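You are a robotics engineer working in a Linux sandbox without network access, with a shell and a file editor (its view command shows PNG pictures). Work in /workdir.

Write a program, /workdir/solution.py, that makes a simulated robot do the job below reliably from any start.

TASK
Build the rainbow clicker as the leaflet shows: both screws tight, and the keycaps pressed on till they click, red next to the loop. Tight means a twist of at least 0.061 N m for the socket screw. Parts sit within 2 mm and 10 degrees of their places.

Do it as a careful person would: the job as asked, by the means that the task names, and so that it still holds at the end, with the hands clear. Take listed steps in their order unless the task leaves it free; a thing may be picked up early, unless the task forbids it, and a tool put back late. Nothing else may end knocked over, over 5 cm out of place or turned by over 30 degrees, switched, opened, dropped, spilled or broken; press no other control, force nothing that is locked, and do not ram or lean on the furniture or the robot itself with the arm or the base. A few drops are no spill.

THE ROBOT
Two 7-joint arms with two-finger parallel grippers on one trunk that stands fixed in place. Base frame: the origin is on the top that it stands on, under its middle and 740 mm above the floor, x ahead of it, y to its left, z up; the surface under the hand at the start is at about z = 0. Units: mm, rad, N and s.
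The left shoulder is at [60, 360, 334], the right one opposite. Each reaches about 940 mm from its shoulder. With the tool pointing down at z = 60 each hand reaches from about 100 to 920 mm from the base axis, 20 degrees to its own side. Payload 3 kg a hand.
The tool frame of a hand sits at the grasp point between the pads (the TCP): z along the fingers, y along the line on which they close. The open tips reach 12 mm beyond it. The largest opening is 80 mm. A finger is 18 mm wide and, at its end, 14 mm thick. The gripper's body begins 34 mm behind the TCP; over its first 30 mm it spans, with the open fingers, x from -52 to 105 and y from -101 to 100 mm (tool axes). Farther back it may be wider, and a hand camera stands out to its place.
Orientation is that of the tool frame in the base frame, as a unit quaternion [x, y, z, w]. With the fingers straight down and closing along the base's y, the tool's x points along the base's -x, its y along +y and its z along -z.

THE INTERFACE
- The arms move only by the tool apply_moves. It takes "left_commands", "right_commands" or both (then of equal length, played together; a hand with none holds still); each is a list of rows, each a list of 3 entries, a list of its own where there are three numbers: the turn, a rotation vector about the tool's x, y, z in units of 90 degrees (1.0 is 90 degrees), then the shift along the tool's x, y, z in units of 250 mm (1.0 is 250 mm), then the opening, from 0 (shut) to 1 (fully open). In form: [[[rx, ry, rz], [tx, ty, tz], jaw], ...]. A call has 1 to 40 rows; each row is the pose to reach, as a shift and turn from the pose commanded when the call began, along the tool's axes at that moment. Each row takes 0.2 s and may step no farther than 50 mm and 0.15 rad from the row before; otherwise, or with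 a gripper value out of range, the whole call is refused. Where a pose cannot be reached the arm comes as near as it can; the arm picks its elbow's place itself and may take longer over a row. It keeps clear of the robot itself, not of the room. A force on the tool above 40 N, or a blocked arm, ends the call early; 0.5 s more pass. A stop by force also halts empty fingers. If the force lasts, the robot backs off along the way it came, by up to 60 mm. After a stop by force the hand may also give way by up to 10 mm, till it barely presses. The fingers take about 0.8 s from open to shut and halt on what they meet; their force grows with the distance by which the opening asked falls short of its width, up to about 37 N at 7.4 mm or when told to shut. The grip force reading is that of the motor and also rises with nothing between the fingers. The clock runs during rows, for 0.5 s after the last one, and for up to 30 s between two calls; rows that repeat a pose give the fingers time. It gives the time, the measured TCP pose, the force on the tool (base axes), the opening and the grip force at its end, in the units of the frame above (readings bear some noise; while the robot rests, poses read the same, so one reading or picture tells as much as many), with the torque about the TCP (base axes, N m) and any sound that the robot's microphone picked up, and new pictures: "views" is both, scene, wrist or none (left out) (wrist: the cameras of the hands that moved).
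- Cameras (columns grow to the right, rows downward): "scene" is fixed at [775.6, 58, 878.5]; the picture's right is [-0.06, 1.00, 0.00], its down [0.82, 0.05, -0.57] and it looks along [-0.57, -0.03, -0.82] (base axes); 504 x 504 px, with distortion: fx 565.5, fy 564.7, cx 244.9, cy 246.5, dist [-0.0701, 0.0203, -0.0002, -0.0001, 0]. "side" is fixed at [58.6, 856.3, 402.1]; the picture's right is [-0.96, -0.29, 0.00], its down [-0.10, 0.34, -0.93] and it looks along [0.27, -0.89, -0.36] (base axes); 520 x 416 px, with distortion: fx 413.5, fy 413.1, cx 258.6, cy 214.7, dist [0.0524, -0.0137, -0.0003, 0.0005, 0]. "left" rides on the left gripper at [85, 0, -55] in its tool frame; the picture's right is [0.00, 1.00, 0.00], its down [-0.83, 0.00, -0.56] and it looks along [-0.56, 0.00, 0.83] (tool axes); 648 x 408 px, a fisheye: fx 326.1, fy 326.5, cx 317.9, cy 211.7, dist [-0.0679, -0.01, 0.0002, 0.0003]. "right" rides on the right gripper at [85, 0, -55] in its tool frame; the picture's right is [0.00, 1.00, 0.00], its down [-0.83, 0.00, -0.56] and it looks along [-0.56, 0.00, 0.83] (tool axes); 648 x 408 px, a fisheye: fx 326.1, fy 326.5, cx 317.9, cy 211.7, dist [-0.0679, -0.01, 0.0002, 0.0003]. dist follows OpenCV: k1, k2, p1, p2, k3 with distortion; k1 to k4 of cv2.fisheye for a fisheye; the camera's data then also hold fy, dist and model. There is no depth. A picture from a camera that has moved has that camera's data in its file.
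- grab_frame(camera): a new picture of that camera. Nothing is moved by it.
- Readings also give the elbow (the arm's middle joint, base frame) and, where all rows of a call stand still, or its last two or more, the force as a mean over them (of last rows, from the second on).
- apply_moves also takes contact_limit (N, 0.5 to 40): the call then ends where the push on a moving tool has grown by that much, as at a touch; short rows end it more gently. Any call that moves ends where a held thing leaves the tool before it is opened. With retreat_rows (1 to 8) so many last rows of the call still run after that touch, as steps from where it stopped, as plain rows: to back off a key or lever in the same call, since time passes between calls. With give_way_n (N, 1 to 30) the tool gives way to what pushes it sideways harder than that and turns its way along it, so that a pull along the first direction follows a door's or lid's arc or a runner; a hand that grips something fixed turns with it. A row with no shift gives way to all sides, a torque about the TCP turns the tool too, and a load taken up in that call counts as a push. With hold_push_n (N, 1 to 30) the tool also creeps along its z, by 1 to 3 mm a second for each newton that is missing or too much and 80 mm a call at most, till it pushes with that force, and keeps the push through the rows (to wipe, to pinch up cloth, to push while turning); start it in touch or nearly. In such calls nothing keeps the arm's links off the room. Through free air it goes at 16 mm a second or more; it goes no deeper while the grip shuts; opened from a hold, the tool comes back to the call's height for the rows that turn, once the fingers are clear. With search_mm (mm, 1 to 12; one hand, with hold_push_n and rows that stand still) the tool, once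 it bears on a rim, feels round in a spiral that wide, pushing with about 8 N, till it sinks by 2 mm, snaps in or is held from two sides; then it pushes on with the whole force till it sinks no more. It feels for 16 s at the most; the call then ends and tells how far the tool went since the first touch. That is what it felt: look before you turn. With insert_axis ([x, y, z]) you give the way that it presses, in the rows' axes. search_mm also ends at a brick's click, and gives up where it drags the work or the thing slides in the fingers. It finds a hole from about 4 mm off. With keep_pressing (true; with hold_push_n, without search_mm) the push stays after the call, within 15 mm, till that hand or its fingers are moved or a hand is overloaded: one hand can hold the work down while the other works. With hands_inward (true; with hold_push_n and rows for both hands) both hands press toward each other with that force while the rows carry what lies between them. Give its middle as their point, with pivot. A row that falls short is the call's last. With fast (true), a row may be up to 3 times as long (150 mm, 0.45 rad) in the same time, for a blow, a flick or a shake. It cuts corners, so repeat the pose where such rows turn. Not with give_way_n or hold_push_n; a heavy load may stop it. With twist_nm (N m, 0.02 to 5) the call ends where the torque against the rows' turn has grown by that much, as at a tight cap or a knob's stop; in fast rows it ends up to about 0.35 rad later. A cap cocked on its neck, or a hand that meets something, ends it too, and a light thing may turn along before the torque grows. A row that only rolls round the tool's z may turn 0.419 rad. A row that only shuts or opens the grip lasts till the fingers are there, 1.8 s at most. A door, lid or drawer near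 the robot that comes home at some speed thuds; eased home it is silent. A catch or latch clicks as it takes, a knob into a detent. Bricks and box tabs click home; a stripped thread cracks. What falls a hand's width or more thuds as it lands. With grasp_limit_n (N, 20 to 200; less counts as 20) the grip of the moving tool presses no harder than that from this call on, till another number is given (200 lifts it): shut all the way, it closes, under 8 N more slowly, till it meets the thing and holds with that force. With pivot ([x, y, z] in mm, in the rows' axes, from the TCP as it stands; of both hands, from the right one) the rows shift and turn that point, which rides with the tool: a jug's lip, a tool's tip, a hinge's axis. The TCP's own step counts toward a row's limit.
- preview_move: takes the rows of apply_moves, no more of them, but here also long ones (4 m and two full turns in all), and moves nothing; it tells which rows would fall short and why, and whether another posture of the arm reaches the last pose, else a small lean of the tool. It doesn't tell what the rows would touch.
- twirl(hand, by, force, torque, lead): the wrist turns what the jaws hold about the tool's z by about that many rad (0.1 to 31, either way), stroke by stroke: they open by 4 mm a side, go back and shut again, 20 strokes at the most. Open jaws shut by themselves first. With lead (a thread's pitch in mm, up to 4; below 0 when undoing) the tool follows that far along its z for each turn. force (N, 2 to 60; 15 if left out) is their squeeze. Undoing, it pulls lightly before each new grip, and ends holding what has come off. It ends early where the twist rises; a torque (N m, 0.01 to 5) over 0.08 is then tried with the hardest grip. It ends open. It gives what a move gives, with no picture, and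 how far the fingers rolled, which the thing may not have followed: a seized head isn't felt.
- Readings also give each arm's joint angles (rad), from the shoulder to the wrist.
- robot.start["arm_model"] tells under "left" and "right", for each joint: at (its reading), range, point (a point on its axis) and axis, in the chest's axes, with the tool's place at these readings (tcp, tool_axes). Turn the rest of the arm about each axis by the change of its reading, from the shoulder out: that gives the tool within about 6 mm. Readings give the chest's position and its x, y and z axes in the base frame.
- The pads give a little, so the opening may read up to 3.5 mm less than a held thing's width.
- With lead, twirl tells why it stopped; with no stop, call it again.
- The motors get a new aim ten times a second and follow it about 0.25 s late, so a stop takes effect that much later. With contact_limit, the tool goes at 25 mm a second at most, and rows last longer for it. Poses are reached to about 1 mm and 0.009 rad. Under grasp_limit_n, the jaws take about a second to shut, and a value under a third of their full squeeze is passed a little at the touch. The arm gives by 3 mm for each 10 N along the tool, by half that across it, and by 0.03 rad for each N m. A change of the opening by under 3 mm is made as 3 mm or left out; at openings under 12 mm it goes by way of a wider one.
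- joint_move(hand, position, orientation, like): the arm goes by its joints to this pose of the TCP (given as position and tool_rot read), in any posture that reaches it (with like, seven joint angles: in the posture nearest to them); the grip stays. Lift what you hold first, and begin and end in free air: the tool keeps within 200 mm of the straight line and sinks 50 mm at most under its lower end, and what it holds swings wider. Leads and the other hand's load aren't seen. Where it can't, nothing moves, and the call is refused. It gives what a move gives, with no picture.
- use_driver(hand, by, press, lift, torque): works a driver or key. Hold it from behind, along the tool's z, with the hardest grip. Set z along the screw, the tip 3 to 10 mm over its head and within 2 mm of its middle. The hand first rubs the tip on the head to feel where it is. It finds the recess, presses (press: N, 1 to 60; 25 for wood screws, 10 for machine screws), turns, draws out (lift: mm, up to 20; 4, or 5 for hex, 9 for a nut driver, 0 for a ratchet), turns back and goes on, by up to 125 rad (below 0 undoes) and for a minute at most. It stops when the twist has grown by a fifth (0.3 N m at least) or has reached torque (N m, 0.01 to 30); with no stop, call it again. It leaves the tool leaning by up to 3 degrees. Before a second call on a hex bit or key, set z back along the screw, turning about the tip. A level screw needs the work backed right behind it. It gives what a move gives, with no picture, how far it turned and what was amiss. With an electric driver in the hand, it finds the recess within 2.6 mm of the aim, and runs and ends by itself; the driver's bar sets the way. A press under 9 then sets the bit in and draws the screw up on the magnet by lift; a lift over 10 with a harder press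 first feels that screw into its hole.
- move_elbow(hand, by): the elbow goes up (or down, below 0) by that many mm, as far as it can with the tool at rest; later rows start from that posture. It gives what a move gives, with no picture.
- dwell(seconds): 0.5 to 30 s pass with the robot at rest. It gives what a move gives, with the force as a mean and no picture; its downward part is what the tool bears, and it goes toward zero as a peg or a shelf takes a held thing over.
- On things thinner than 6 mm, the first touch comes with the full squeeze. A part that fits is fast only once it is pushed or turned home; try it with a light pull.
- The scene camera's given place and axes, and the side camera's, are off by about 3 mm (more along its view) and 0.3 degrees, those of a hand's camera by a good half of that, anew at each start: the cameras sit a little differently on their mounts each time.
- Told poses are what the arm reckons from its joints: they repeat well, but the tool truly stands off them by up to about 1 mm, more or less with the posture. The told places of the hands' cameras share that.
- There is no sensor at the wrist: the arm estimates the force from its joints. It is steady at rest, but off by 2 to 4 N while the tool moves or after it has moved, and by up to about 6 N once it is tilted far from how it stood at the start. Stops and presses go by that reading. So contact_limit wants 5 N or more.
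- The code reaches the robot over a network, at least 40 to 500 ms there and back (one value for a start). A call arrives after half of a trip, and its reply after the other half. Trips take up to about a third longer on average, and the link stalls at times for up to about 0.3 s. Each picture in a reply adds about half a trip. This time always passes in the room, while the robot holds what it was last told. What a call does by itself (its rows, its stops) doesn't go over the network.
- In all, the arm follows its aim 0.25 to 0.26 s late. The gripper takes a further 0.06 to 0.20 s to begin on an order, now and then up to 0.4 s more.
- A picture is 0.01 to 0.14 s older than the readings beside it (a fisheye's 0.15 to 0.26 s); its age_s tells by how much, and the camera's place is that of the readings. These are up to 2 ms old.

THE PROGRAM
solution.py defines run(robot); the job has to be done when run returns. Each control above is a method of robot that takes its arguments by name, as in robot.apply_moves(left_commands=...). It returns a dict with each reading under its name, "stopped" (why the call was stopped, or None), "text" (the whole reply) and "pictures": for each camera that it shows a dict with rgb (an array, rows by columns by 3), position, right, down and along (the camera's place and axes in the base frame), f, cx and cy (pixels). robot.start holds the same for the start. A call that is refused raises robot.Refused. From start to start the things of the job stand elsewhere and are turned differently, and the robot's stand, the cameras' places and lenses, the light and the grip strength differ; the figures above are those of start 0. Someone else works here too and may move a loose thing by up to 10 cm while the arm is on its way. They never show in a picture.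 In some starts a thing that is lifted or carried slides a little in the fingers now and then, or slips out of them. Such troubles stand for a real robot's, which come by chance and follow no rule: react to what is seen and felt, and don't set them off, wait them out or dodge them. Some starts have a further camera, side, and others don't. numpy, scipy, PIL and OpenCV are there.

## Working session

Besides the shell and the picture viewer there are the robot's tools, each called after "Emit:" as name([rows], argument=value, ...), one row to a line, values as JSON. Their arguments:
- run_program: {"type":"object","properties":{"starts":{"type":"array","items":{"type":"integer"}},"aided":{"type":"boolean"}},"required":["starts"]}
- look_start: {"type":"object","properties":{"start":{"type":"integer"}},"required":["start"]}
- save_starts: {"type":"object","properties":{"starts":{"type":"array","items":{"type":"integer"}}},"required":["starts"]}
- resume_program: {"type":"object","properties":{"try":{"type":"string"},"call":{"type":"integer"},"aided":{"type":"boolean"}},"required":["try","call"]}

Start 0 reads:
time_s: 0.0
left_position: [611.9, 253.4, 318.1]
left_tool_rot: [0.001, 1.0, 0.0, -0.001]
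left_contact_force: [0.3, 0.5, 0.1]
left_torque: [-0.14, -0.02, -0.01]
left_grip_width: 80.0
left_finger_force: 0.1
left_joint angles: [0.112, 0.058, 0.08, 2.033, -0.005, 1.052, 0.194]
left_elbow: [159.1, 342.1, 644.8]
right_position: [501.1, -249.5, 265.7]
right_tool_rot: [0.001, 1.0, 0.0, -0.001]
right_contact_force: [0.0, 0.0, 0.0]
right_torque: [0.0, -0.01, -0.01]
right_grip_width: 80.0
right_finger_force: 0.0
right_joint angles: [0.133, -0.19, 0.112, 2.47, 0.028, 0.864, 0.225]
right_elbow: [79.0, -347.9, 660.0]
chest position: [0.1, 0.0, 333.9]
chest axes: [[1.0, 0.0004, 0.0], [-0.0004, 1.0, 0.0], [0.0, 0.0, 1.0]]
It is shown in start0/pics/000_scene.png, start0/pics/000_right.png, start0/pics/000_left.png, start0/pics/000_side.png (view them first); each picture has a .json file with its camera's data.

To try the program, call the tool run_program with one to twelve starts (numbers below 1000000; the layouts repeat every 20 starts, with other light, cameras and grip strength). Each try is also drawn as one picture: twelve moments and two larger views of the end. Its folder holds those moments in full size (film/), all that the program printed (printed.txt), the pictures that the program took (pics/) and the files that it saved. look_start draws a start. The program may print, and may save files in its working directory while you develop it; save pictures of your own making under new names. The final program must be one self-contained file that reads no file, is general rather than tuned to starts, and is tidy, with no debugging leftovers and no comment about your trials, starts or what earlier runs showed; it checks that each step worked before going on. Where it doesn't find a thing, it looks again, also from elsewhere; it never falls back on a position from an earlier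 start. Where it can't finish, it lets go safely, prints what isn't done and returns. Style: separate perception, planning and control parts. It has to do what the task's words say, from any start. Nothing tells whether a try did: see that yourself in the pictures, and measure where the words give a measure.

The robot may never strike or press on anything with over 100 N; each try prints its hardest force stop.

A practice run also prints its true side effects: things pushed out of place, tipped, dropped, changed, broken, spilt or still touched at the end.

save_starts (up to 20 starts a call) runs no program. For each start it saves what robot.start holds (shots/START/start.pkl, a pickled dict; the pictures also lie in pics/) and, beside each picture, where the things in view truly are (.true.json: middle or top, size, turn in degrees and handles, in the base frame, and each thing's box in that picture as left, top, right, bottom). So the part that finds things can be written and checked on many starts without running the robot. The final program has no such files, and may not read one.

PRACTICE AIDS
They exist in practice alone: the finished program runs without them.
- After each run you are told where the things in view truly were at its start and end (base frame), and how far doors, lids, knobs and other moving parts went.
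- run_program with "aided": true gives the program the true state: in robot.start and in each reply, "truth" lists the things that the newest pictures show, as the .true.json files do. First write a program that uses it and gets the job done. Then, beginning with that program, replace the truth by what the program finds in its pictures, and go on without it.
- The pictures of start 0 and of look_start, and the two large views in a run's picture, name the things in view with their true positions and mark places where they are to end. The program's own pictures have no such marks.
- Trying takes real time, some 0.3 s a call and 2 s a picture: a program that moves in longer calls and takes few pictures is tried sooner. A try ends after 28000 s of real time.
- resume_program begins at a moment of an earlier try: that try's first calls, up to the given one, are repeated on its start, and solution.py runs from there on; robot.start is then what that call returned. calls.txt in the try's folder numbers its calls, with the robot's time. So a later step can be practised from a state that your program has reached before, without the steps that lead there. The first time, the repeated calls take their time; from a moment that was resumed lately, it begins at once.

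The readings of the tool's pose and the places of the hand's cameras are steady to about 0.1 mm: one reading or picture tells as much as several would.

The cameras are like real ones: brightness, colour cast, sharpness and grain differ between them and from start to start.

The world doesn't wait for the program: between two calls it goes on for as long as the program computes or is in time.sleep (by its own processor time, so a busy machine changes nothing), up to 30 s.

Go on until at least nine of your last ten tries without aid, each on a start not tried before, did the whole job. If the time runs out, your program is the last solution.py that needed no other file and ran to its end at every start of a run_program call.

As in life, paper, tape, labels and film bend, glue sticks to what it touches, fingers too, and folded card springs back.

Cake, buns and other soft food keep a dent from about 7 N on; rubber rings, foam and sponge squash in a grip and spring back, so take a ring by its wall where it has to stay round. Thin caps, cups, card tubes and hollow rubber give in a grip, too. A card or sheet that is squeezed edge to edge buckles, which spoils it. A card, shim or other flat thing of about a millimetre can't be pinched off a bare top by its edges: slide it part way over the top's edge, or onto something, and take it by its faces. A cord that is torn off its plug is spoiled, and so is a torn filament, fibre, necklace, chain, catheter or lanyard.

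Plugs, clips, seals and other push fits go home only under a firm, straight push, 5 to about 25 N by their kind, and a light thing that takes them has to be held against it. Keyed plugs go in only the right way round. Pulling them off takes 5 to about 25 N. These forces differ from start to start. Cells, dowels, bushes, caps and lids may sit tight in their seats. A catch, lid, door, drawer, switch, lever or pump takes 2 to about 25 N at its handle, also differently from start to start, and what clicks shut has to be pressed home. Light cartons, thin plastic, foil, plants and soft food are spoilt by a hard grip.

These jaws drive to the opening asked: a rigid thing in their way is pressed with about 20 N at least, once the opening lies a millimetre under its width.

```bash
cd /workdir; ls -laR . | head -50; nproc; free -g; python3 -c "import cv2, numpy, scipy; print(cv2.__version__, numpy.__version__, scipy.__version__)"
```

```text
.:
total 16
drwxr-xr-x  4 agent agent 4096 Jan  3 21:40 .
drwxr-xr-x 22 root  root  4096 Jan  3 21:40 ..
drwxr-xr-x  2 agent agent 4096 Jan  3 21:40 pics
drwxr-xr-x  3 agent agent 4096 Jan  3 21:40 start0

./pics:
total 8
drwxr-xr-x 2 agent agent 4096 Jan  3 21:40 .
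drwxr-xr-x 4 agent agent 4096 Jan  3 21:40 ..

./start0:
total 12
drwxr-xr-x 3 agent agent 4096 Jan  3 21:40 .
drwxr-xr-x 4 agent agent 4096 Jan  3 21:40 ..
drwxr-xr-x 2 agent agent 4096 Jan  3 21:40 pics

./start0/pics:
total 1496
drwxr-xr-x 2 agent agent   4096 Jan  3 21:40 .
drwxr-xr-x 3 agent agent   4096 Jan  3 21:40 ..
-rw-r--r-- 1 agent agent    265 Jan  1  1970 000_left.json
-rw-r--r-- 1 agent agent 407993 Jan  1  1970 000_left.png
-rw-r--r-- 1 agent agent    268 Jan  1  1970 000_right.json
-rw-r--r-- 1 agent agent 379886 Jan  1  1970 000_right.png
-rw-r--r-- 1 agent agent    274 Jan  1  1970 000_scene.json
-rw-r--r-- 1 agent agent 359273 Jan  1  1970 000_scene.png
-rw-r--r-- 1 agent agent    273 Jan  1  1970 000_side.json
-rw-r--r-- 1 agent agent 352641 Jan  1  1970 000_side.png
2
               total        used        free      shared  buff/cache   available
Mem:               3           0           3           0           0           3
Swap:              0           0           0
4.12.0 2.3.5 1.16.1
```

View /workdir/start0/pics/000_scene.png

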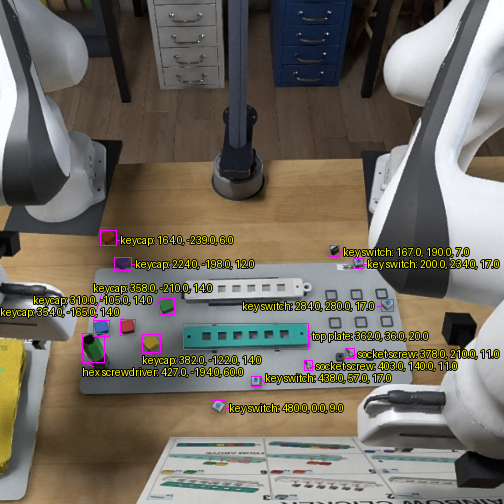

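View /workdir/start0/pics/000_right.png

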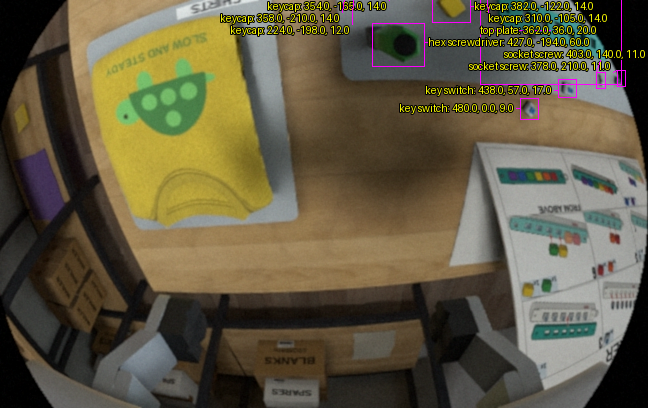

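View /workdir/start0/pics/000_left.png

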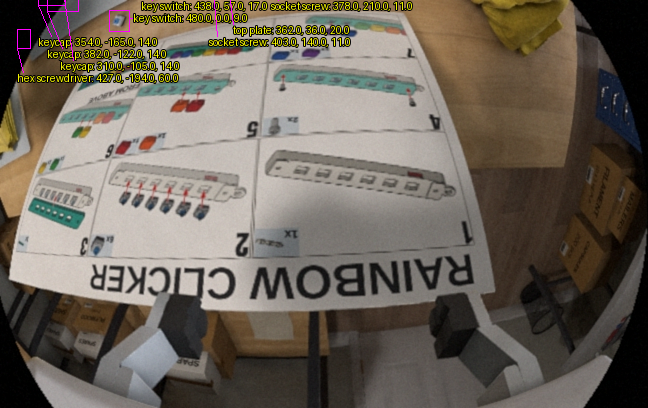

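View /workdir/start0/pics/000_side.png

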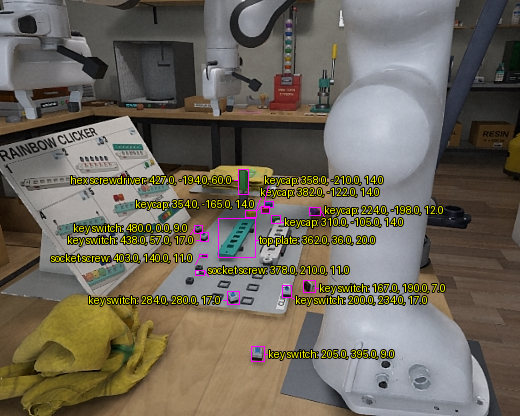

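Emit:
save_starts(starts=[0,1,2,3,4,5,6,7,8,9,10,11,12,13,14,15,16,17,18,19])

```text
shots/0: start.pkl, pics/000_scene.true.json, pics/000_right.true.json, pics/000_left.true.json, pics/000_side.true.json
shots/1: start.pkl, pics/000_scene.true.json, pics/000_right.true.json, pics/000_left.true.json, pics/000_side.true.json
shots/2: start.pkl, pics/000_scene.true.json, pics/000_right.true.json, pics/000_left.true.json, pics/000_side.true.json
shots/3: start.pkl, pics/000_scene.true.json, pics/000_right.true.json, pics/000_left.true.json, pics/000_side.true.json
shots/4: start.pkl, pics/000_scene.true.json, pics/000_right.true.json, pics/000_left.true.json, pics/000_side.true.json
shots/5: start.pkl, pics/000_scene.true.json, pics/000_right.true.json, pics/000_left.true.json, pics/000_side.true.json
shots/6: start.pkl, pics/000_scene.true.json, pics/000_right.true.json, pics/000_left.true.json, pics/000_side.true.json
shots/7: start.pkl, pics/000_scene.true.json, pics/000_right.true.json, pics/000_left.true.json, pics/000_side.true.json
shots/8: start.pkl, pics/000_scene.true.json, pics/000_right.true.json, pics/000_left.true.json, pics/000_side.true.json
shots/9: start.pkl, pics/000_scene.true.json, pics/000_right.true.json, pics/000_left.true.json, pics/000_side.true.json
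shots/10: start.pkl, pics/000_scene.true.json, pics/000_right.true.json, pics/000_left.true.json, pics/000_side.true.json
shots/11: start.pkl, pics/000_scene.true.json, pics/000_right.true.json, pics/000_left.true.json, pics/000_side.true.json
shots/12: start.pkl, pics/000_scene.true.json, pics/000_right.true.json, pics/000_left.true.json, pics/000_side.true.json
shots/13: start.pkl, pics/000_scene.true.json, pics/000_right.true.json, pics/000_left.true.json, pics/000_side.true.json
shots/14: start.pkl, pics/000_scene.true.json, pics/000_right.true.json, pics/000_left.true.json, pics/000_side.true.json
shots/15: start.pkl, pics/000_scene.true.json, pics/000_right.true.json, pics/000_left.true.json, pics/000_side.true.json
shots/16: start.pkl, pics/000_scene.true.json, pics/000_right.true.json, pics/000_left.true.json, pics/000_side.true.json
shots/17: start.pkl, pics/000_scene.true.json, pics/000_right.true.json, pics/000_left.true.json, pics/000_side.true.json
shots/18: start.pkl, pics/000_scene.true.json, pics/000_right.true.json, pics/000_left.true.json, pics/000_side.true.json
shots/19: start.pkl, pics/000_scene.true.json, pics/000_right.true.json, pics/000_left.true.json, pics/000_side.true.json
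```

```bash
cd /workdir; cat start0/pics/*.json; ls -R shots | head -40; cat shots/0/pics/*scene.true.json
```

```text
{"position": [525.7, 252.9, 373.2], "right": [0.0003, 1.0, 0.0021], "down": [0.8277, -0.0015, 0.561], "along": [0.561, 0.0016, -0.8278], "f": 326.1, "cx": 317.9, "cy": 211.7, "fy": 326.5, "dist": [-0.0679, -0.01, 0.0002, 0.0003], "model": "fisheye", "age_s": 0.212}{"position": [416.9, -247.8, 321.5], "right": [0.0008, 1.0, 0.0014], "down": [0.8273, -0.0015, 0.5617], "along": [0.5617, 0.0006, -0.8273], "f": 326.1, "cx": 317.9, "cy": 211.7, "fy": 326.5, "dist": [-0.0679, -0.01, 0.0002, 0.0003], "model": "fisheye", "age_s": 0.228}{"position": [775.6, 58.0, 878.5], "right": [-0.0561, 0.9984, 0.0], "down": [0.8172, 0.0459, -0.5746], "along": [-0.5737, -0.0323, -0.8185], "f": 565.5, "cx": 244.9, "cy": 246.5, "fy": 564.7, "dist": [-0.0701, 0.0203, -0.0002, -0.0001, 0], "model": "radial", "age_s": 0.041}{"position": [58.6, 856.3, 402.1], "right": [-0.9572, -0.2895, 0.0], "down": [-0.103, 0.3406, -0.9346], "along": [0.2705, -0.8945, -0.3558], "f": 413.5, "cx": 258.6, "cy": 214.7, "fy": 413.1, "dist": [0.0524, -0.0137, -0.0003, 0.0005, 0], "model": "radial", "age_s": 0.027}shots:
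0
1
10
11
12
13
14
15
16
17
18
19
2
3
4
5
6
7
8
9

shots/0:
pics
start.pkl

shots/0/pics:
000_left.json
000_left.png
000_left.true.json
000_right.json
000_right.png
000_right.true.json
000_scene.json
000_scene.png
000_scene.true.json
000_side.json
000_side.png
000_side.true.json

{"time_s": 0.0, "things": [{"name": "key switch", "centre": [167.0, 190.0, 7.0], "size": [16.0, 16.0, 19.0], "yaw": 40.0, "tilt": 100, "foot_top_z": [-3.0, 16.0], "box": [329, 245, 339, 256]}, {"name": "key switch", "centre": [200.0, 234.0, 17.0], "size": [16.0, 16.0, 19.0], "yaw": 102.0, "tilt": 0, "foot_top_z": [8.0, 27.0], "box": [353, 258, 363, 268]}, {"name": "key switch", "centre": [284.0, 280.0, 17.0], "size": [16.0, 16.0, 19.0], "yaw": -49.0, "tilt": 0, "foot_top_z": [8.0, 27.0], "box": [381, 299, 393, 311]}, {"name": "key switch", "centre": [480.0, 0.0, 9.0], "size": [16.0, 16.0, 19.0], "yaw": -30.0, "tilt": 0, "foot_top_z": [0.0, 19.0], "box": [211, 400, 225, 413]}, {"name": "key switch", "centre": [438.0, 57.0, 17.0], "size": [16.0, 16.0, 19.0], "yaw": -90.0, "tilt": 0, "foot_top_z": [8.0, 27.0], "box": [251, 376, 261, 386]}, {"name": "key switch", "centre": [205.0, 395.0, 9.0], "size": [16.0, 16.0, 19.0], "yaw": 9.0, "tilt": 0, "foot_top_z": [0.0, 19.0]}, {"name": "top plate", "centre": [362.0, 36.0, 20.0], "size": [208.0, 38.0, 6.0], "yaw": -85.0, "tilt": 0, "foot_top_z": [17.0, 23.0], "box": [183, 323, 308, 349]}, {"name": "keycap", "centre": [354.0, -165.0, 14.0], "size": [22.0, 22.0, 13.0], "yaw": -75.0, "tilt": 0, "foot_top_z": [8.0, 21.0], "box": [120, 319, 135, 335]}, {"name": "keycap", "centre": [164.0, -239.0, 6.0], "size": [22.0, 22.0, 13.0], "yaw": 135.0, "tilt": 0, "foot_top_z": [0.0, 13.0], "box": [100, 230, 116, 245]}, {"name": "keycap", "centre": [382.0, -122.0, 14.0],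 "size": [22.0, 22.0, 13.0], "yaw": 134.0, "tilt": 0, "foot_top_z": [8.0, 21.0], "box": [142, 334, 160, 352]}, {"name": "keycap", "centre": [310.0, -105.0, 14.0], "size": [22.0, 22.0, 13.0], "yaw": 29.0, "tilt": 0, "foot_top_z": [8.0, 21.0], "box": [159, 298, 174, 314]}, {"name": "keycap", "centre": [358.0, -210.0, 14.0], "size": [22.0, 22.0, 13.0], "yaw": -68.0, "tilt": 0, "foot_top_z": [8.0, 21.0], "box": [93, 320, 109, 336]}, {"name": "keycap", "centre": [224.0, -198.0, 12.0], "size": [22.0, 22.0, 13.0], "yaw": -34.0, "tilt": 23, "foot_top_z": [0.0, 23.0], "box": [114, 257, 131, 270]}, {"name": "socket screw", "centre": [378.0, 210.0, 11.0], "size": [8.0, 8.0, 17.0], "yaw": -95.0, "tilt": 80, "foot_top_z": [4.0, 17.0], "box": [345, 348, 354, 358]}, {"name": "socket screw", "centre": [403.0, 140.0, 11.0], "size": [8.0, 8.0, 17.0], "yaw": -94.0, "tilt": 80, "foot_top_z": [4.0, 17.0], "box": [304, 360, 312, 370]}, {"name": "hex screwdriver", "centre": [427.0, -194.0, 60.0], "size": [27.0, 23.0, 105.0], "yaw": -85.0, "tilt": 0, "foot_top_z": [8.0, 113.0], "box": [82, 333, 104, 362]}]}
```

```bash
cd /workdir; cat > dump.py <<'E'
import json,glob,sys,pickle
for s in range(20):
    seen={}
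    for f in sorted(glob.glob(f'shots/{s}/pics/*.true.json')):
        for t in json.load(open(f))['things']:
            seen[(t['name'],tuple(t['centre']) if 'centre' in t else None)]=t
    print('---',s)
    for k,t in sorted(seen.items()):
        print('  ',t['name'],t.get('centre'),t['size'],'yaw',t['yaw'],'tilt',t['tilt'],t['foot_top_z'],{a:b for a,b in t.items() if a not in('name','centre','size','yaw','tilt','foot_top_z','box')} or '')
E
python3 dump.py | head -120; python3 -c "
import pickle
d=pickle.load(open('shots/0/start.pkl','rb'))
print(d.keys()); print(d['text']); print(d['arm_model']); print({k:v for k,v in d['pictures']['left'].items() if k!='rgb'})"
```

```text
--- 0
   hex screwdriver [427.0, -194.0, 60.0] [27.0, 23.0, 105.0] yaw -85.0 tilt 0 [8.0, 113.0] 
   key switch [167.0, 190.0, 7.0] [16.0, 16.0, 19.0] yaw 40.0 tilt 100 [-3.0, 16.0] 
   key switch [200.0, 234.0, 17.0] [16.0, 16.0, 19.0] yaw 102.0 tilt 0 [8.0, 27.0] 
   key switch [205.0, 395.0, 9.0] [16.0, 16.0, 19.0] yaw 9.0 tilt 0 [0.0, 19.0] 
   key switch [284.0, 280.0, 17.0] [16.0, 16.0, 19.0] yaw -49.0 tilt 0 [8.0, 27.0] 
   key switch [438.0, 57.0, 17.0] [16.0, 16.0, 19.0] yaw -90.0 tilt 0 [8.0, 27.0] 
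   key switch [480.0, 0.0, 9.0] [16.0, 16.0, 19.0] yaw -30.0 tilt 0 [0.0, 19.0] 
   keycap [164.0, -239.0, 6.0] [22.0, 22.0, 13.0] yaw 135.0 tilt 0 [0.0, 13.0] 
   keycap [224.0, -198.0, 12.0] [22.0, 22.0, 13.0] yaw -34.0 tilt 23 [0.0, 23.0] 
   keycap [310.0, -105.0, 14.0] [22.0, 22.0, 13.0] yaw 29.0 tilt 0 [8.0, 21.0] 
   keycap [354.0, -165.0, 14.0] [22.0, 22.0, 13.0] yaw -75.0 tilt 0 [8.0, 21.0] 
   keycap [358.0, -210.0, 14.0] [22.0, 22.0, 13.0] yaw -68.0 tilt 0 [8.0, 21.0] 
   keycap [382.0, -122.0, 14.0] [22.0, 22.0, 13.0] yaw 134.0 tilt 0 [8.0, 21.0] 
   socket screw [378.0, 210.0, 11.0] [8.0, 8.0, 17.0] yaw -95.0 tilt 80 [4.0, 17.0] 
   socket screw [403.0, 140.0, 11.0] [8.0, 8.0, 17.0] yaw -94.0 tilt 80 [4.0, 17.0] 
   top plate [362.0, 36.0, 20.0] [208.0, 38.0, 6.0] yaw -85.0 tilt 0 [17.0, 23.0] 
--- 1
   clicker leaflet [581.0, 72.0, 127.0] [420.0, 193.0, 265.0] yaw -98.0 tilt 0 [-5.0, 260.0] 
   key switch [125.0, 240.0, 4.0] [16.0, 16.0, 19.0] yaw -46.0 tilt 0 [-5.0, 14.0] 
   key switch [174.0, 74.0, 4.0] [16.0, 16.0, 19.0] yaw -131.0 tilt 0 [-5.0, 14.0] 
   key switch [240.0, 215.0, 12.0] [16.0, 16.0, 19.0] yaw 101.0 tilt 0 [3.0, 22.0] 
   key switch [285.0, 281.0, 1.0] [16.0, 16.0, 19.0] yaw -85.0 tilt 123 [-11.0, 13.0] 
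   key switch [312.0, 118.0, 12.0] [16.0, 16.0, 19.0] yaw -81.0 tilt 0 [3.0, 22.0] 
   key switch [405.0, -86.0, 12.0] [16.0, 16.0, 19.0] yaw -108.0 tilt 0 [3.0, 22.0] 
   keycap [76.0, -53.0, 1.0] [22.0, 22.0, 13.0] yaw -117.0 tilt 0 [-5.0, 8.0] 
   keycap [155.0, -286.0, 1.0] [22.0, 22.0, 13.0] yaw 3.0 tilt 0 [-5.0, 8.0] 
   keycap [257.0, -236.0, 9.0] [22.0, 22.0, 13.0] yaw 173.0 tilt 0 [3.0, 16.0] 
   keycap [300.0, -260.0, 9.0] [22.0, 22.0, 13.0] yaw -76.0 tilt 0 [3.0, 16.0] 
   keycap [302.0, -215.0, 9.0] [22.0, 22.0, 13.0] yaw -83.0 tilt 0 [3.0, 16.0] 
   keycap [305.0, -170.0, 9.0] [22.0, 22.0, 13.0] yaw -90.0 tilt 0 [3.0, 16.0] 
   socket screw [380.0, 95.0, 6.0] [8.0, 8.0, 17.0] yaw -68.0 tilt 80 [0.0, 12.0] 
   socket screw [402.0, 126.0, 6.0] [8.0, 8.0, 17.0] yaw -102.0 tilt 80 [0.0, 12.0] 
   top plate [338.0, -17.0, 15.0] [208.0, 38.0, 6.0] yaw -93.0 tilt 0 [12.0, 18.0] 
--- 2
   hex screwdriver [406.0, -359.0, 58.0] [27.0, 23.0, 105.0] yaw -85.0 tilt 0 [5.0, 110.0] 
   key switch [49.0, 98.0, 7.0] [16.0, 16.0, 19.0] yaw 150.0 tilt 0 [-3.0, 16.0] 
   key switch [175.0, 190.0, 7.0] [16.0, 16.0, 19.0] yaw -114.0 tilt 0 [-3.0, 16.0] 
   key switch [191.0, 51.0, 15.0] [16.0, 16.0, 19.0] yaw -11.0 tilt 0 [5.0, 24.0] 
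   key switch [304.0, 190.0, 7.0] [16.0, 16.0, 19.0] yaw 92.0 tilt 0 [-3.0, 16.0] 
   key switch [383.0, -74.0, 15.0] [16.0, 16.0, 19.0] yaw 68.0 tilt 0 [5.0, 24.0] 
   key switch [388.0, 66.0, 15.0] [16.0, 16.0, 19.0] yaw -24.0 tilt 0 [5.0, 24.0] 
   keycap [196.0, -377.0, 4.0] [22.0, 22.0, 13.0] yaw -39.0 tilt 0 [-3.0, 10.0] 
   keycap [214.0, -314.0, 12.0] [22.0, 22.0, 13.0] yaw -115.0 tilt 0 [5.0, 18.0] 
   keycap [275.0, -289.0, 12.0] [22.0, 22.0, 13.0] yaw -103.0 tilt 0 [5.0, 18.0] 
   keycap [346.0, -275.0, 12.0] [22.0, 22.0, 13.0] yaw -158.0 tilt 0 [5.0, 18.0] 
   keycap [356.0, -404.0, 9.0] [22.0, 22.0, 13.0] yaw 6.0 tilt 38 [-3.0, 21.0] 
   keycap [362.0, -315.0, 12.0] [22.0, 22.0, 13.0] yaw -133.0 tilt 0 [5.0, 18.0] 
   socket screw [410.0, 27.0, 8.0] [8.0, 8.0, 17.0] yaw -146.0 tilt 80 [2.0, 15.0] 
   socket screw [439.0, 76.0, 0.0] [8.0, 8.0, 17.0] yaw 56.0 tilt 80 [-5.0, 6.0] 
   top plate [342.0, -128.0, 17.0] [208.0, 38.0, 6.0] yaw -85.0 tilt 0 [14.0, 20.0] 
--- 3
   hex screwdriver [442.0, -318.0, 56.0] [27.0, 23.0, 105.0] yaw -84.0 tilt 0 [4.0, 109.0] 
   key switch [166.0, 235.0, 5.0] [16.0, 16.0, 19.0] yaw 146.0 tilt 0 [-4.0, 15.0] 
   key switch [198.0, 56.0, 5.0] [16.0, 16.0, 19.0] yaw -11.0 tilt 0 [-4.0, 15.0] 
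   key switch [237.0, 123.0, 13.0] [16.0, 16.0, 19.0] yaw -41.0 tilt 0 [4.0, 23.0] 
   key switch [270.0, 170.0, 13.0] [16.0, 16.0, 19.0] yaw 34.0 tilt 0 [4.0, 23.0] 
   key switch [341.0, 130.0, 13.0] [16.0, 16.0, 19.0] yaw -85.0 tilt 0 [4.0, 23.0] 
   key switch [444.0, -240.0, 13.0] [16.0, 16.0, 19.0] yaw -31.0 tilt 0 [4.0, 23.0] 
   keycap [239.0, -326.0, 8.0] [22.0, 22.0, 13.0] yaw 82.0 tilt 35 [-4.0, 20.0] 
   keycap [292.0, -372.0, 9.0] [22.0, 22.0, 13.0] yaw -139.0 tilt 28 [-4.0, 22.0] 
   keycap [302.0, -224.0, 10.0] [22.0, 22.0, 13.0] yaw -88.0 tilt 0 [4.0, 17.0] 
   keycap [364.0, -246.0, 10.0] [22.0, 22.0, 13.0] yaw -81.0 tilt 0 [4.0, 17.0] 
   keycap [369.0, -290.0, 10.0] [22.0, 22.0, 13.0] yaw -74.0 tilt 0 [4.0, 17.0] 
   keycap [397.0, -348.0, 10.0] [22.0, 22.0, 13.0] yaw -55.0 tilt 0 [4.0, 17.0] 
   socket screw [417.0, 27.0, 7.0] [8.0, 8.0, 17.0] yaw -107.0 tilt 80 [1.0, 14.0] 
   socket screw [457.0, 137.0, -1.0] [8.0, 8.0, 17.0] yaw 136.0 tilt 80 [-6.0, 5.0] 
   top plate [374.0, -89.0, 16.0] [208.0, 38.0, 6.0] yaw -84.0 tilt 0 [13.0, 19.0] 
--- 4
   hex screwdriver [371.0, -300.0, 52.0] [27.0, 23.0, 105.0] yaw -96.0 tilt 0 [-1.0, 104.0] 
   key switch [193.0, 62.0, 1.0] [16.0, 16.0, 19.0] yaw 33.0 tilt 0 [-9.0, 10.0] 
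   key switch [240.0, 237.0, 1.0] [16.0, 16.0, 19.0] yaw 133.0 tilt 0 [-9.0, 10.0] 
   key switch [240.0, 312.0, 1.0] [16.0, 16.0, 19.0] yaw 173.0 tilt 0 [-9.0, 10.0] 
   key switch [349.0, 229.0, 1.0] [16.0, 16.0, 19.0] yaw -126.0 tilt 0 [-9.0, 10.0] 
   key switch [428.0, -57.0, 9.0] [16.0, 16.0, 19.0] yaw 13.0 tilt 0 [-1.0, 18.0] 
   key switch [455.0, 152.0, 9.0] [16.0, 16.0, 19.0] yaw -108.0 tilt 0 [-1.0, 18.0] 
   keycap [93.0, -168.0, -2.0] [22.0, 22.0, 13.0] yaw -97.0 tilt 0 [-9.0, 4.0] 
   keycap [211.0, -255.0, 6.0] [22.0, 22.0, 13.0] yaw 148.0 tilt 0 [-1.0, 12.0] 
   keycap [255.0, -208.0, 6.0] [22.0, 22.0, 13.0] yaw -114.0 tilt 0 [-1.0, 12.0] 
   keycap [304.0, -336.0, 3.0] [22.0, 22.0, 13.0] yaw 168.0 tilt 33 [-9.0, 14.0] 
   keycap [305.0, -258.0, 6.0] [22.0, 22.0, 13.0] yaw -86.0 tilt 0 [-1.0, 12.0] 
   keycap [310.0, -213.0, 6.0] [22.0, 22.0, 13.0] yaw -93.0 tilt 0 [-1.0, 12.0] 
   socket screw [422.0, 142.0, 3.0] [8.0, 8.0, 17.0] yaw -160.0 tilt 80 [-4.0, 9.0] 
   socket screw [436.0, 27.0, 3.0] [8.0, 8.0, 17.0] yaw -94.0 tilt 80 [-4.0, 9.0] 
   top plate [350.0, -62.0, 11.0] [208.0, 38.0, 6.0] yaw -96.0 tilt 0 [8.0, 14.0] 
--- 5
   clicker leaflet [582.0, -71.0, 130.0] [420.0, 193.0, 265.0] yaw -94.0 tilt 0 [-2.0, 263.0] 
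   key switch [101.0, 191.0, 7.0] [16.0, 16.0, 19.0] yaw -158.0 tilt 0 [-2.0, 17.0] 
   key switch [175.0, 202.0, 7.0] [16.0, 16.0, 19.0] yaw -62.0 tilt 0 [-2.0, 17.0] 
   key switch [278.0, 343.0, 5.0] [16.0, 16.0, 19.0] yaw 19.0 tilt 100 [-5.0, 14.0] 
   key switch [302.0, 405.0, 7.0] [16.0, 16.0, 19.0] yaw 63.0 tilt 0 [-2.0, 17.0] 
   key switch [417.0, 96.0, 15.0] [16.0, 16.0, 19.0] yaw 159.0 tilt 0 [6.0, 25.0] 
   key switch [498.0, 228.0, 4.0] [16.0, 16.0, 19.0] yaw 136.0 tilt 123 [-8.0, 16.0] 
   keycap [174.0, -195.0, 9.0] [22.0, 22.0, 13.0] yaw -119.0 tilt 21 [-2.0, 20.0] 
   keycap [226.0, -238.0, 4.0] [22.0, 22.0, 13.0] yaw -97.0 tilt 0 [-2.0, 11.0] 
   keycap [283.0, -94.0, 12.0] [22.0, 22.0, 13.0] yaw 165.0 tilt 0 [6.0, 19.0] 
   keycap [298.0, -242.0, 4.0] [22.0, 22.0, 13.0] yaw 131.0 tilt 0 [-2.0, 11.0] 
   keycap [314.0, -155.0, 12.0] [22.0, 22.0, 13.0] yaw -87.0 tilt 0 [6.0, 19.0] 
   keycap [319.0, -110.0, 12.0] [22.0, 22.0, 13.0] yaw -94.0 tilt 0 [6.0, 19.0] 
   socket screw [401.0, 227.0, 9.0] [8.0, 8.0, 17.0] yaw -27.0 tilt 80 [2.0, 15.0] 
   socket screw [418.0, 168.0, 9.0] [8.0, 8.0, 17.0] yaw -129.0 tilt 80 [2.0, 15.0] 
   top plate [362.0, 41.0, 18.0] [208.0, 38.0, 6.0] yaw -97.0 tilt 0 [15.0, 21.0] 
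--- 6
   clicker leaflet [554.0, 14.0, 131.0] [420.0, 193.0, 265.0] yaw -95.0 tilt 0 [-1.0, 264.0] 
   key switch [73.0, 182.0, 8.0] [16.0, 16.0, 19.0] yaw -125.0 tilt 0 [-1.0, 18.0] 
   key switch [178.0, 142.0, 16.0] [16.0, 16.0, 19.0] yaw 112.0 tilt 0 [7.0, 26.0] 
   key switch [264.0, 263.0, 8.0] [16.0, 16.0, 19.0] yaw -68.0 tilt 0 [-1.0, 18.0] 
   key switch [278.0, 334.0, 8.0] [16.0, 16.0, 19.0] yaw 46.0 tilt 0 [-1.0, 18.0] 
   key switch [369.0, -47.0, 16.0] [16.0, 16.0, 19.0] yaw 149.0 tilt 0 [7.0, 26.0] 
   key switch [381.0, -139.0, 8.0] [16.0, 16.0, 19.0] yaw 124.0 tilt 0 [-1.0, 18.0] 
   keycap [89.0, -155.0, 5.0] [22.0, 22.0, 13.0] yaw -74.0 tilt 0 [-1.0, 12.0] 
   keycap [141.0, -257.0, 13.0] [22.0, 22.0, 13.0] yaw 52.0 tilt 0 [7.0, 20.0] 
   keycap [185.0, -215.0, 13.0] [22.0, 22.0, 13.0] yaw -108.0 tilt 0 [7.0, 20.0] 
   keycap [234.0, -266.0, 13.0] [22.0, 22.0, 13.0] yaw -80.0 tilt 0 [7.0, 20.0] 
   keycap [240.0, -221.0, 13.0] [22.0, 22.0, 13.0] yaw -87.0 tilt 0 [7.0, 20.0] 
   keycap [245.0, -176.0, 13.0] [22.0, 22.0, 13.0] yaw -94.0 tilt 0 [7.0, 20.0] 
   socket screw [341.0, 152.0, 10.0] [8.0, 8.0, 17.0] yaw -76.0 tilt 80 [3.0, 16.0] 
   socket screw [356.0, 77.0, 10.0] [8.0, 8.0, 17.0] yaw -52.0 tilt 80 [3.0, 16.0] 
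   top plate [287.0, -25.0, 19.0] [208.0, 38.0, 6.0] yaw -97.0 tilt 0 [16.0, 22.0] 
--- 7
dict_keys(['stopped', 'text', 'time_s', 'left_position', 'left_tool_rot', 'left_contact_force', 'left_torque', 'left_grip_width', 'left_finger_force', 'left_joint angles', 'left_elbow', 'right_position', 'right_tool_rot', 'right_contact_force', 'right_torque', 'right_grip_width', 'right_finger_force', 'right_joint angles', 'right_elbow', 'chest position', 'chest axes', 'pictures', 'arm_model'])
time_s: 0.0
left_position: [611.9, 253.4, 318.1]
left_tool_rot: [0.001, 1.0, 0.0, -0.001]
left_contact_force: [0.3, 0.5, 0.1]
left_torque: [-0.14, -0.02, -0.01]
left_grip_width: 80.0
left_finger_force: 0.1
left_joint angles: [0.112, 0.058, 0.08, 2.033, -0.005, 1.052, 0.194]
left_elbow: [159.1, 342.1, 644.8]
right_position: [501.1, -249.5, 265.7]
right_tool_rot: [0.001, 1.0, 0.0, -0.001]
right_contact_force: [0.0, 0.0, 0.0]
right_torque: [0.0, -0.01, -0.01]
right_grip_width: 80.0
right_finger_force: 0.0
right_joint angles: [0.133, -0.19, 0.112, 2.47, 0.028, 0.864, 0.225]
right_elbow: [79.0, -347.9, 660.0]
chest position: [0.1, 0.0, 333.9]
chest axes: [[1.0, 0.0004, 0.0], [-0.0004, 1.0, 0.0], [0.0, 0.0, 1.0]]
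{'left': {'at': [0.11257, 0.05742, 0.08011, 2.03383, -0.00541, 1.05278, 0.19391], 'range': [[-2.86234, 2.86234], [-1.72788, 1.72788], [-2.86234, 2.86234], [0.10472, 3.03687], [-2.86234, 2.86234], [-0.57596, 3.12414], [-3.64774, 2.07694]], 'point': [[60.0, 360.0, 0.0], [60.0, 360.0, 0.0], [78.0, 358.0, 315.5], [158.9, 342.2, 310.8], [526.0, 270.1, 191.5], [526.0, 270.1, 191.5], [612.1, 253.1, 84.3]], 'axis': [[0.0, 0.0, -1.0], [0.1123, 0.9937, 0.0], [-0.057, 0.0064, -0.9984], [0.1913, 0.9815, -0.0046], [-0.8512, 0.1682, 0.4972], [0.194, 0.981, 0.0002], [0.0022, -0.0006, 1.0]], 'slides': [False, False, False, False, False, False, False], 'tcp': [611.9, 253.1, -15.7], 'tool_axes': [[-1.0, 0.0013, 0.0022], [0.0013, 1.0, 0.0006], [-0.0022, 0.0006, -1.0]]}, 'right': {'at': [0.1323, -0.19094, 0.11135, 2.46894, 0.0281, 0.86376, 0.22497], 'range': [[-2.86234, 2.86234], [-1.72788, 1.72788], [-2.86234, 2.86234], [0.10472, 3.03687], [-2.86234, 2.86234], [-0.57596, 3.12414], [-3.64774, 2.07694]], 'point': [[60.0, -360.0, 0.0], [60.0, -360.0, 0.0], [0.6, -367.9, 310.3], [79.2, -348.2, 325.9], [415.4, -269.4, 138.7], [415.4, -269.4, 138.7], [501.0, -249.9, 31.6]], 'axis': [[0.0, 0.0, 1.0], [-0.1319, 0.9913, 0.0], [-0.1881, -0.025, 0.9818], [-0.2392, 0.9707, -0.0211], [0.7406, 0.1684, -0.6505], [-0.2215, 0.9752, 0.0003], [-0.0013, 0.0, -1.0]], 'slides': [False, False, False, False, False, False, False], 'tcp': [500.9, -249.9, -68.4], 'tool_axes': [[-1.0, 0.0017, 0.0013], [0.0017, 1.0, 0.0], [-0.0013, 0.0, -1.0]]}}
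{'position': array([525.7, 252.9, 373.2]), 'right': array([3.0e-04, 1.0e+00, 2.1e-03]), 'down': array([ 0.8277, -0.0015,  0.561 ]), 'along': array([ 0.561 ,  0.0016, -0.8278]), 'f': 326.1, 'cx': 317.9, 'cy': 211.7, 'fy': 326.5, 'dist': array([-0.0679, -0.01  ,  0.0002,  0.0003]), 'model': 'fisheye', 'age_s': 0.212}Traceback (most recent call last):
  File "/workdir/dump.py", line 9, in <module>
    print('  ',t['name'],t.get('centre'),t['size'],'yaw',t['yaw'],'tilt',t['tilt'],t['foot_top_z'],{a:b for a,b in t.items() if a not in('name','centre','size','yaw','tilt','foot_top_z','box')} or '')
    ~~~~~^^^^^^^^^^^^^^^^^^^^^^^^^^^^^^^^^^^^^^^^^^^^^^^^^^^^^^^^^^^^^^^^^^^^^^^^^^^^^^^^^^^^^^^^^^^^^^^^^^^^^^^^^^^^^^^^^^^^^^^^^^^^^^^^^^^^^^^^^^^^^^^^^^^^^^^^^^^^^^^^^^^^^^^^^^^^^^^^^^^^^^^^^^^^^^^
BrokenPipeError: [Errno 32] Broken pipe
```

```bash
cd /workdir; python3 -c "
from PIL import Image
for g in range(2):
  W=Image.new('RGB',(504*4,340*3))
  for i in range(12):
    s=g*12+i
    if s>=20: break
    W.paste(Image.open(f'shots/{s}/pics/000_scene.png').resize((504,504)).crop((0,164,504,504)),(504*(i%4),340*(i//4)))
  W.save(f'pics/m{g}.png')
for s in range(20):
  print(s,[Image.open(f'shots/{s}/pics/000_{c}.png').size for c in ('scene','left','right','side')])
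"
```

```text
0 [(504, 504), (648, 408), (648, 408), (520, 416)]
1 [(504, 504), (648, 408), (648, 408), (520, 416)]
2 [(504, 504), (648, 408), (648, 408), (520, 416)]
3 [(504, 504), (648, 408), (648, 408), (520, 416)]
4 [(504, 504), (648, 408), (648, 408), (520, 416)]
5 [(504, 504), (648, 408), (648, 408), (520, 416)]
6 [(504, 504), (648, 408), (648, 408), (520, 416)]
7 [(504, 504), (648, 408), (648, 408), (520, 416)]
8 [(504, 504), (648, 408), (648, 408), (520, 416)]
9 [(504, 504), (648, 408), (648, 408), (520, 416)]
10 [(504, 504), (648, 408), (648, 408), (520, 416)]
11 [(504, 504), (648, 408), (648, 408), (520, 416)]
12 [(504, 504), (648, 408), (648, 408), (520, 416)]
13 [(504, 504), (648, 408), (648, 408), (520, 416)]
14 [(504, 504), (648, 408), (648, 408), (520, 416)]
15 [(504, 504), (648, 408), (648, 408), (520, 416)]
16 [(504, 504), (648, 408), (648, 408), (520, 416)]
17 [(504, 504), (648, 408), (648, 408), (520, 416)]
18 [(504, 504), (648, 408), (648, 408), (520, 416)]
19 [(504, 504), (648, 408), (648, 408), (520, 416)]
```

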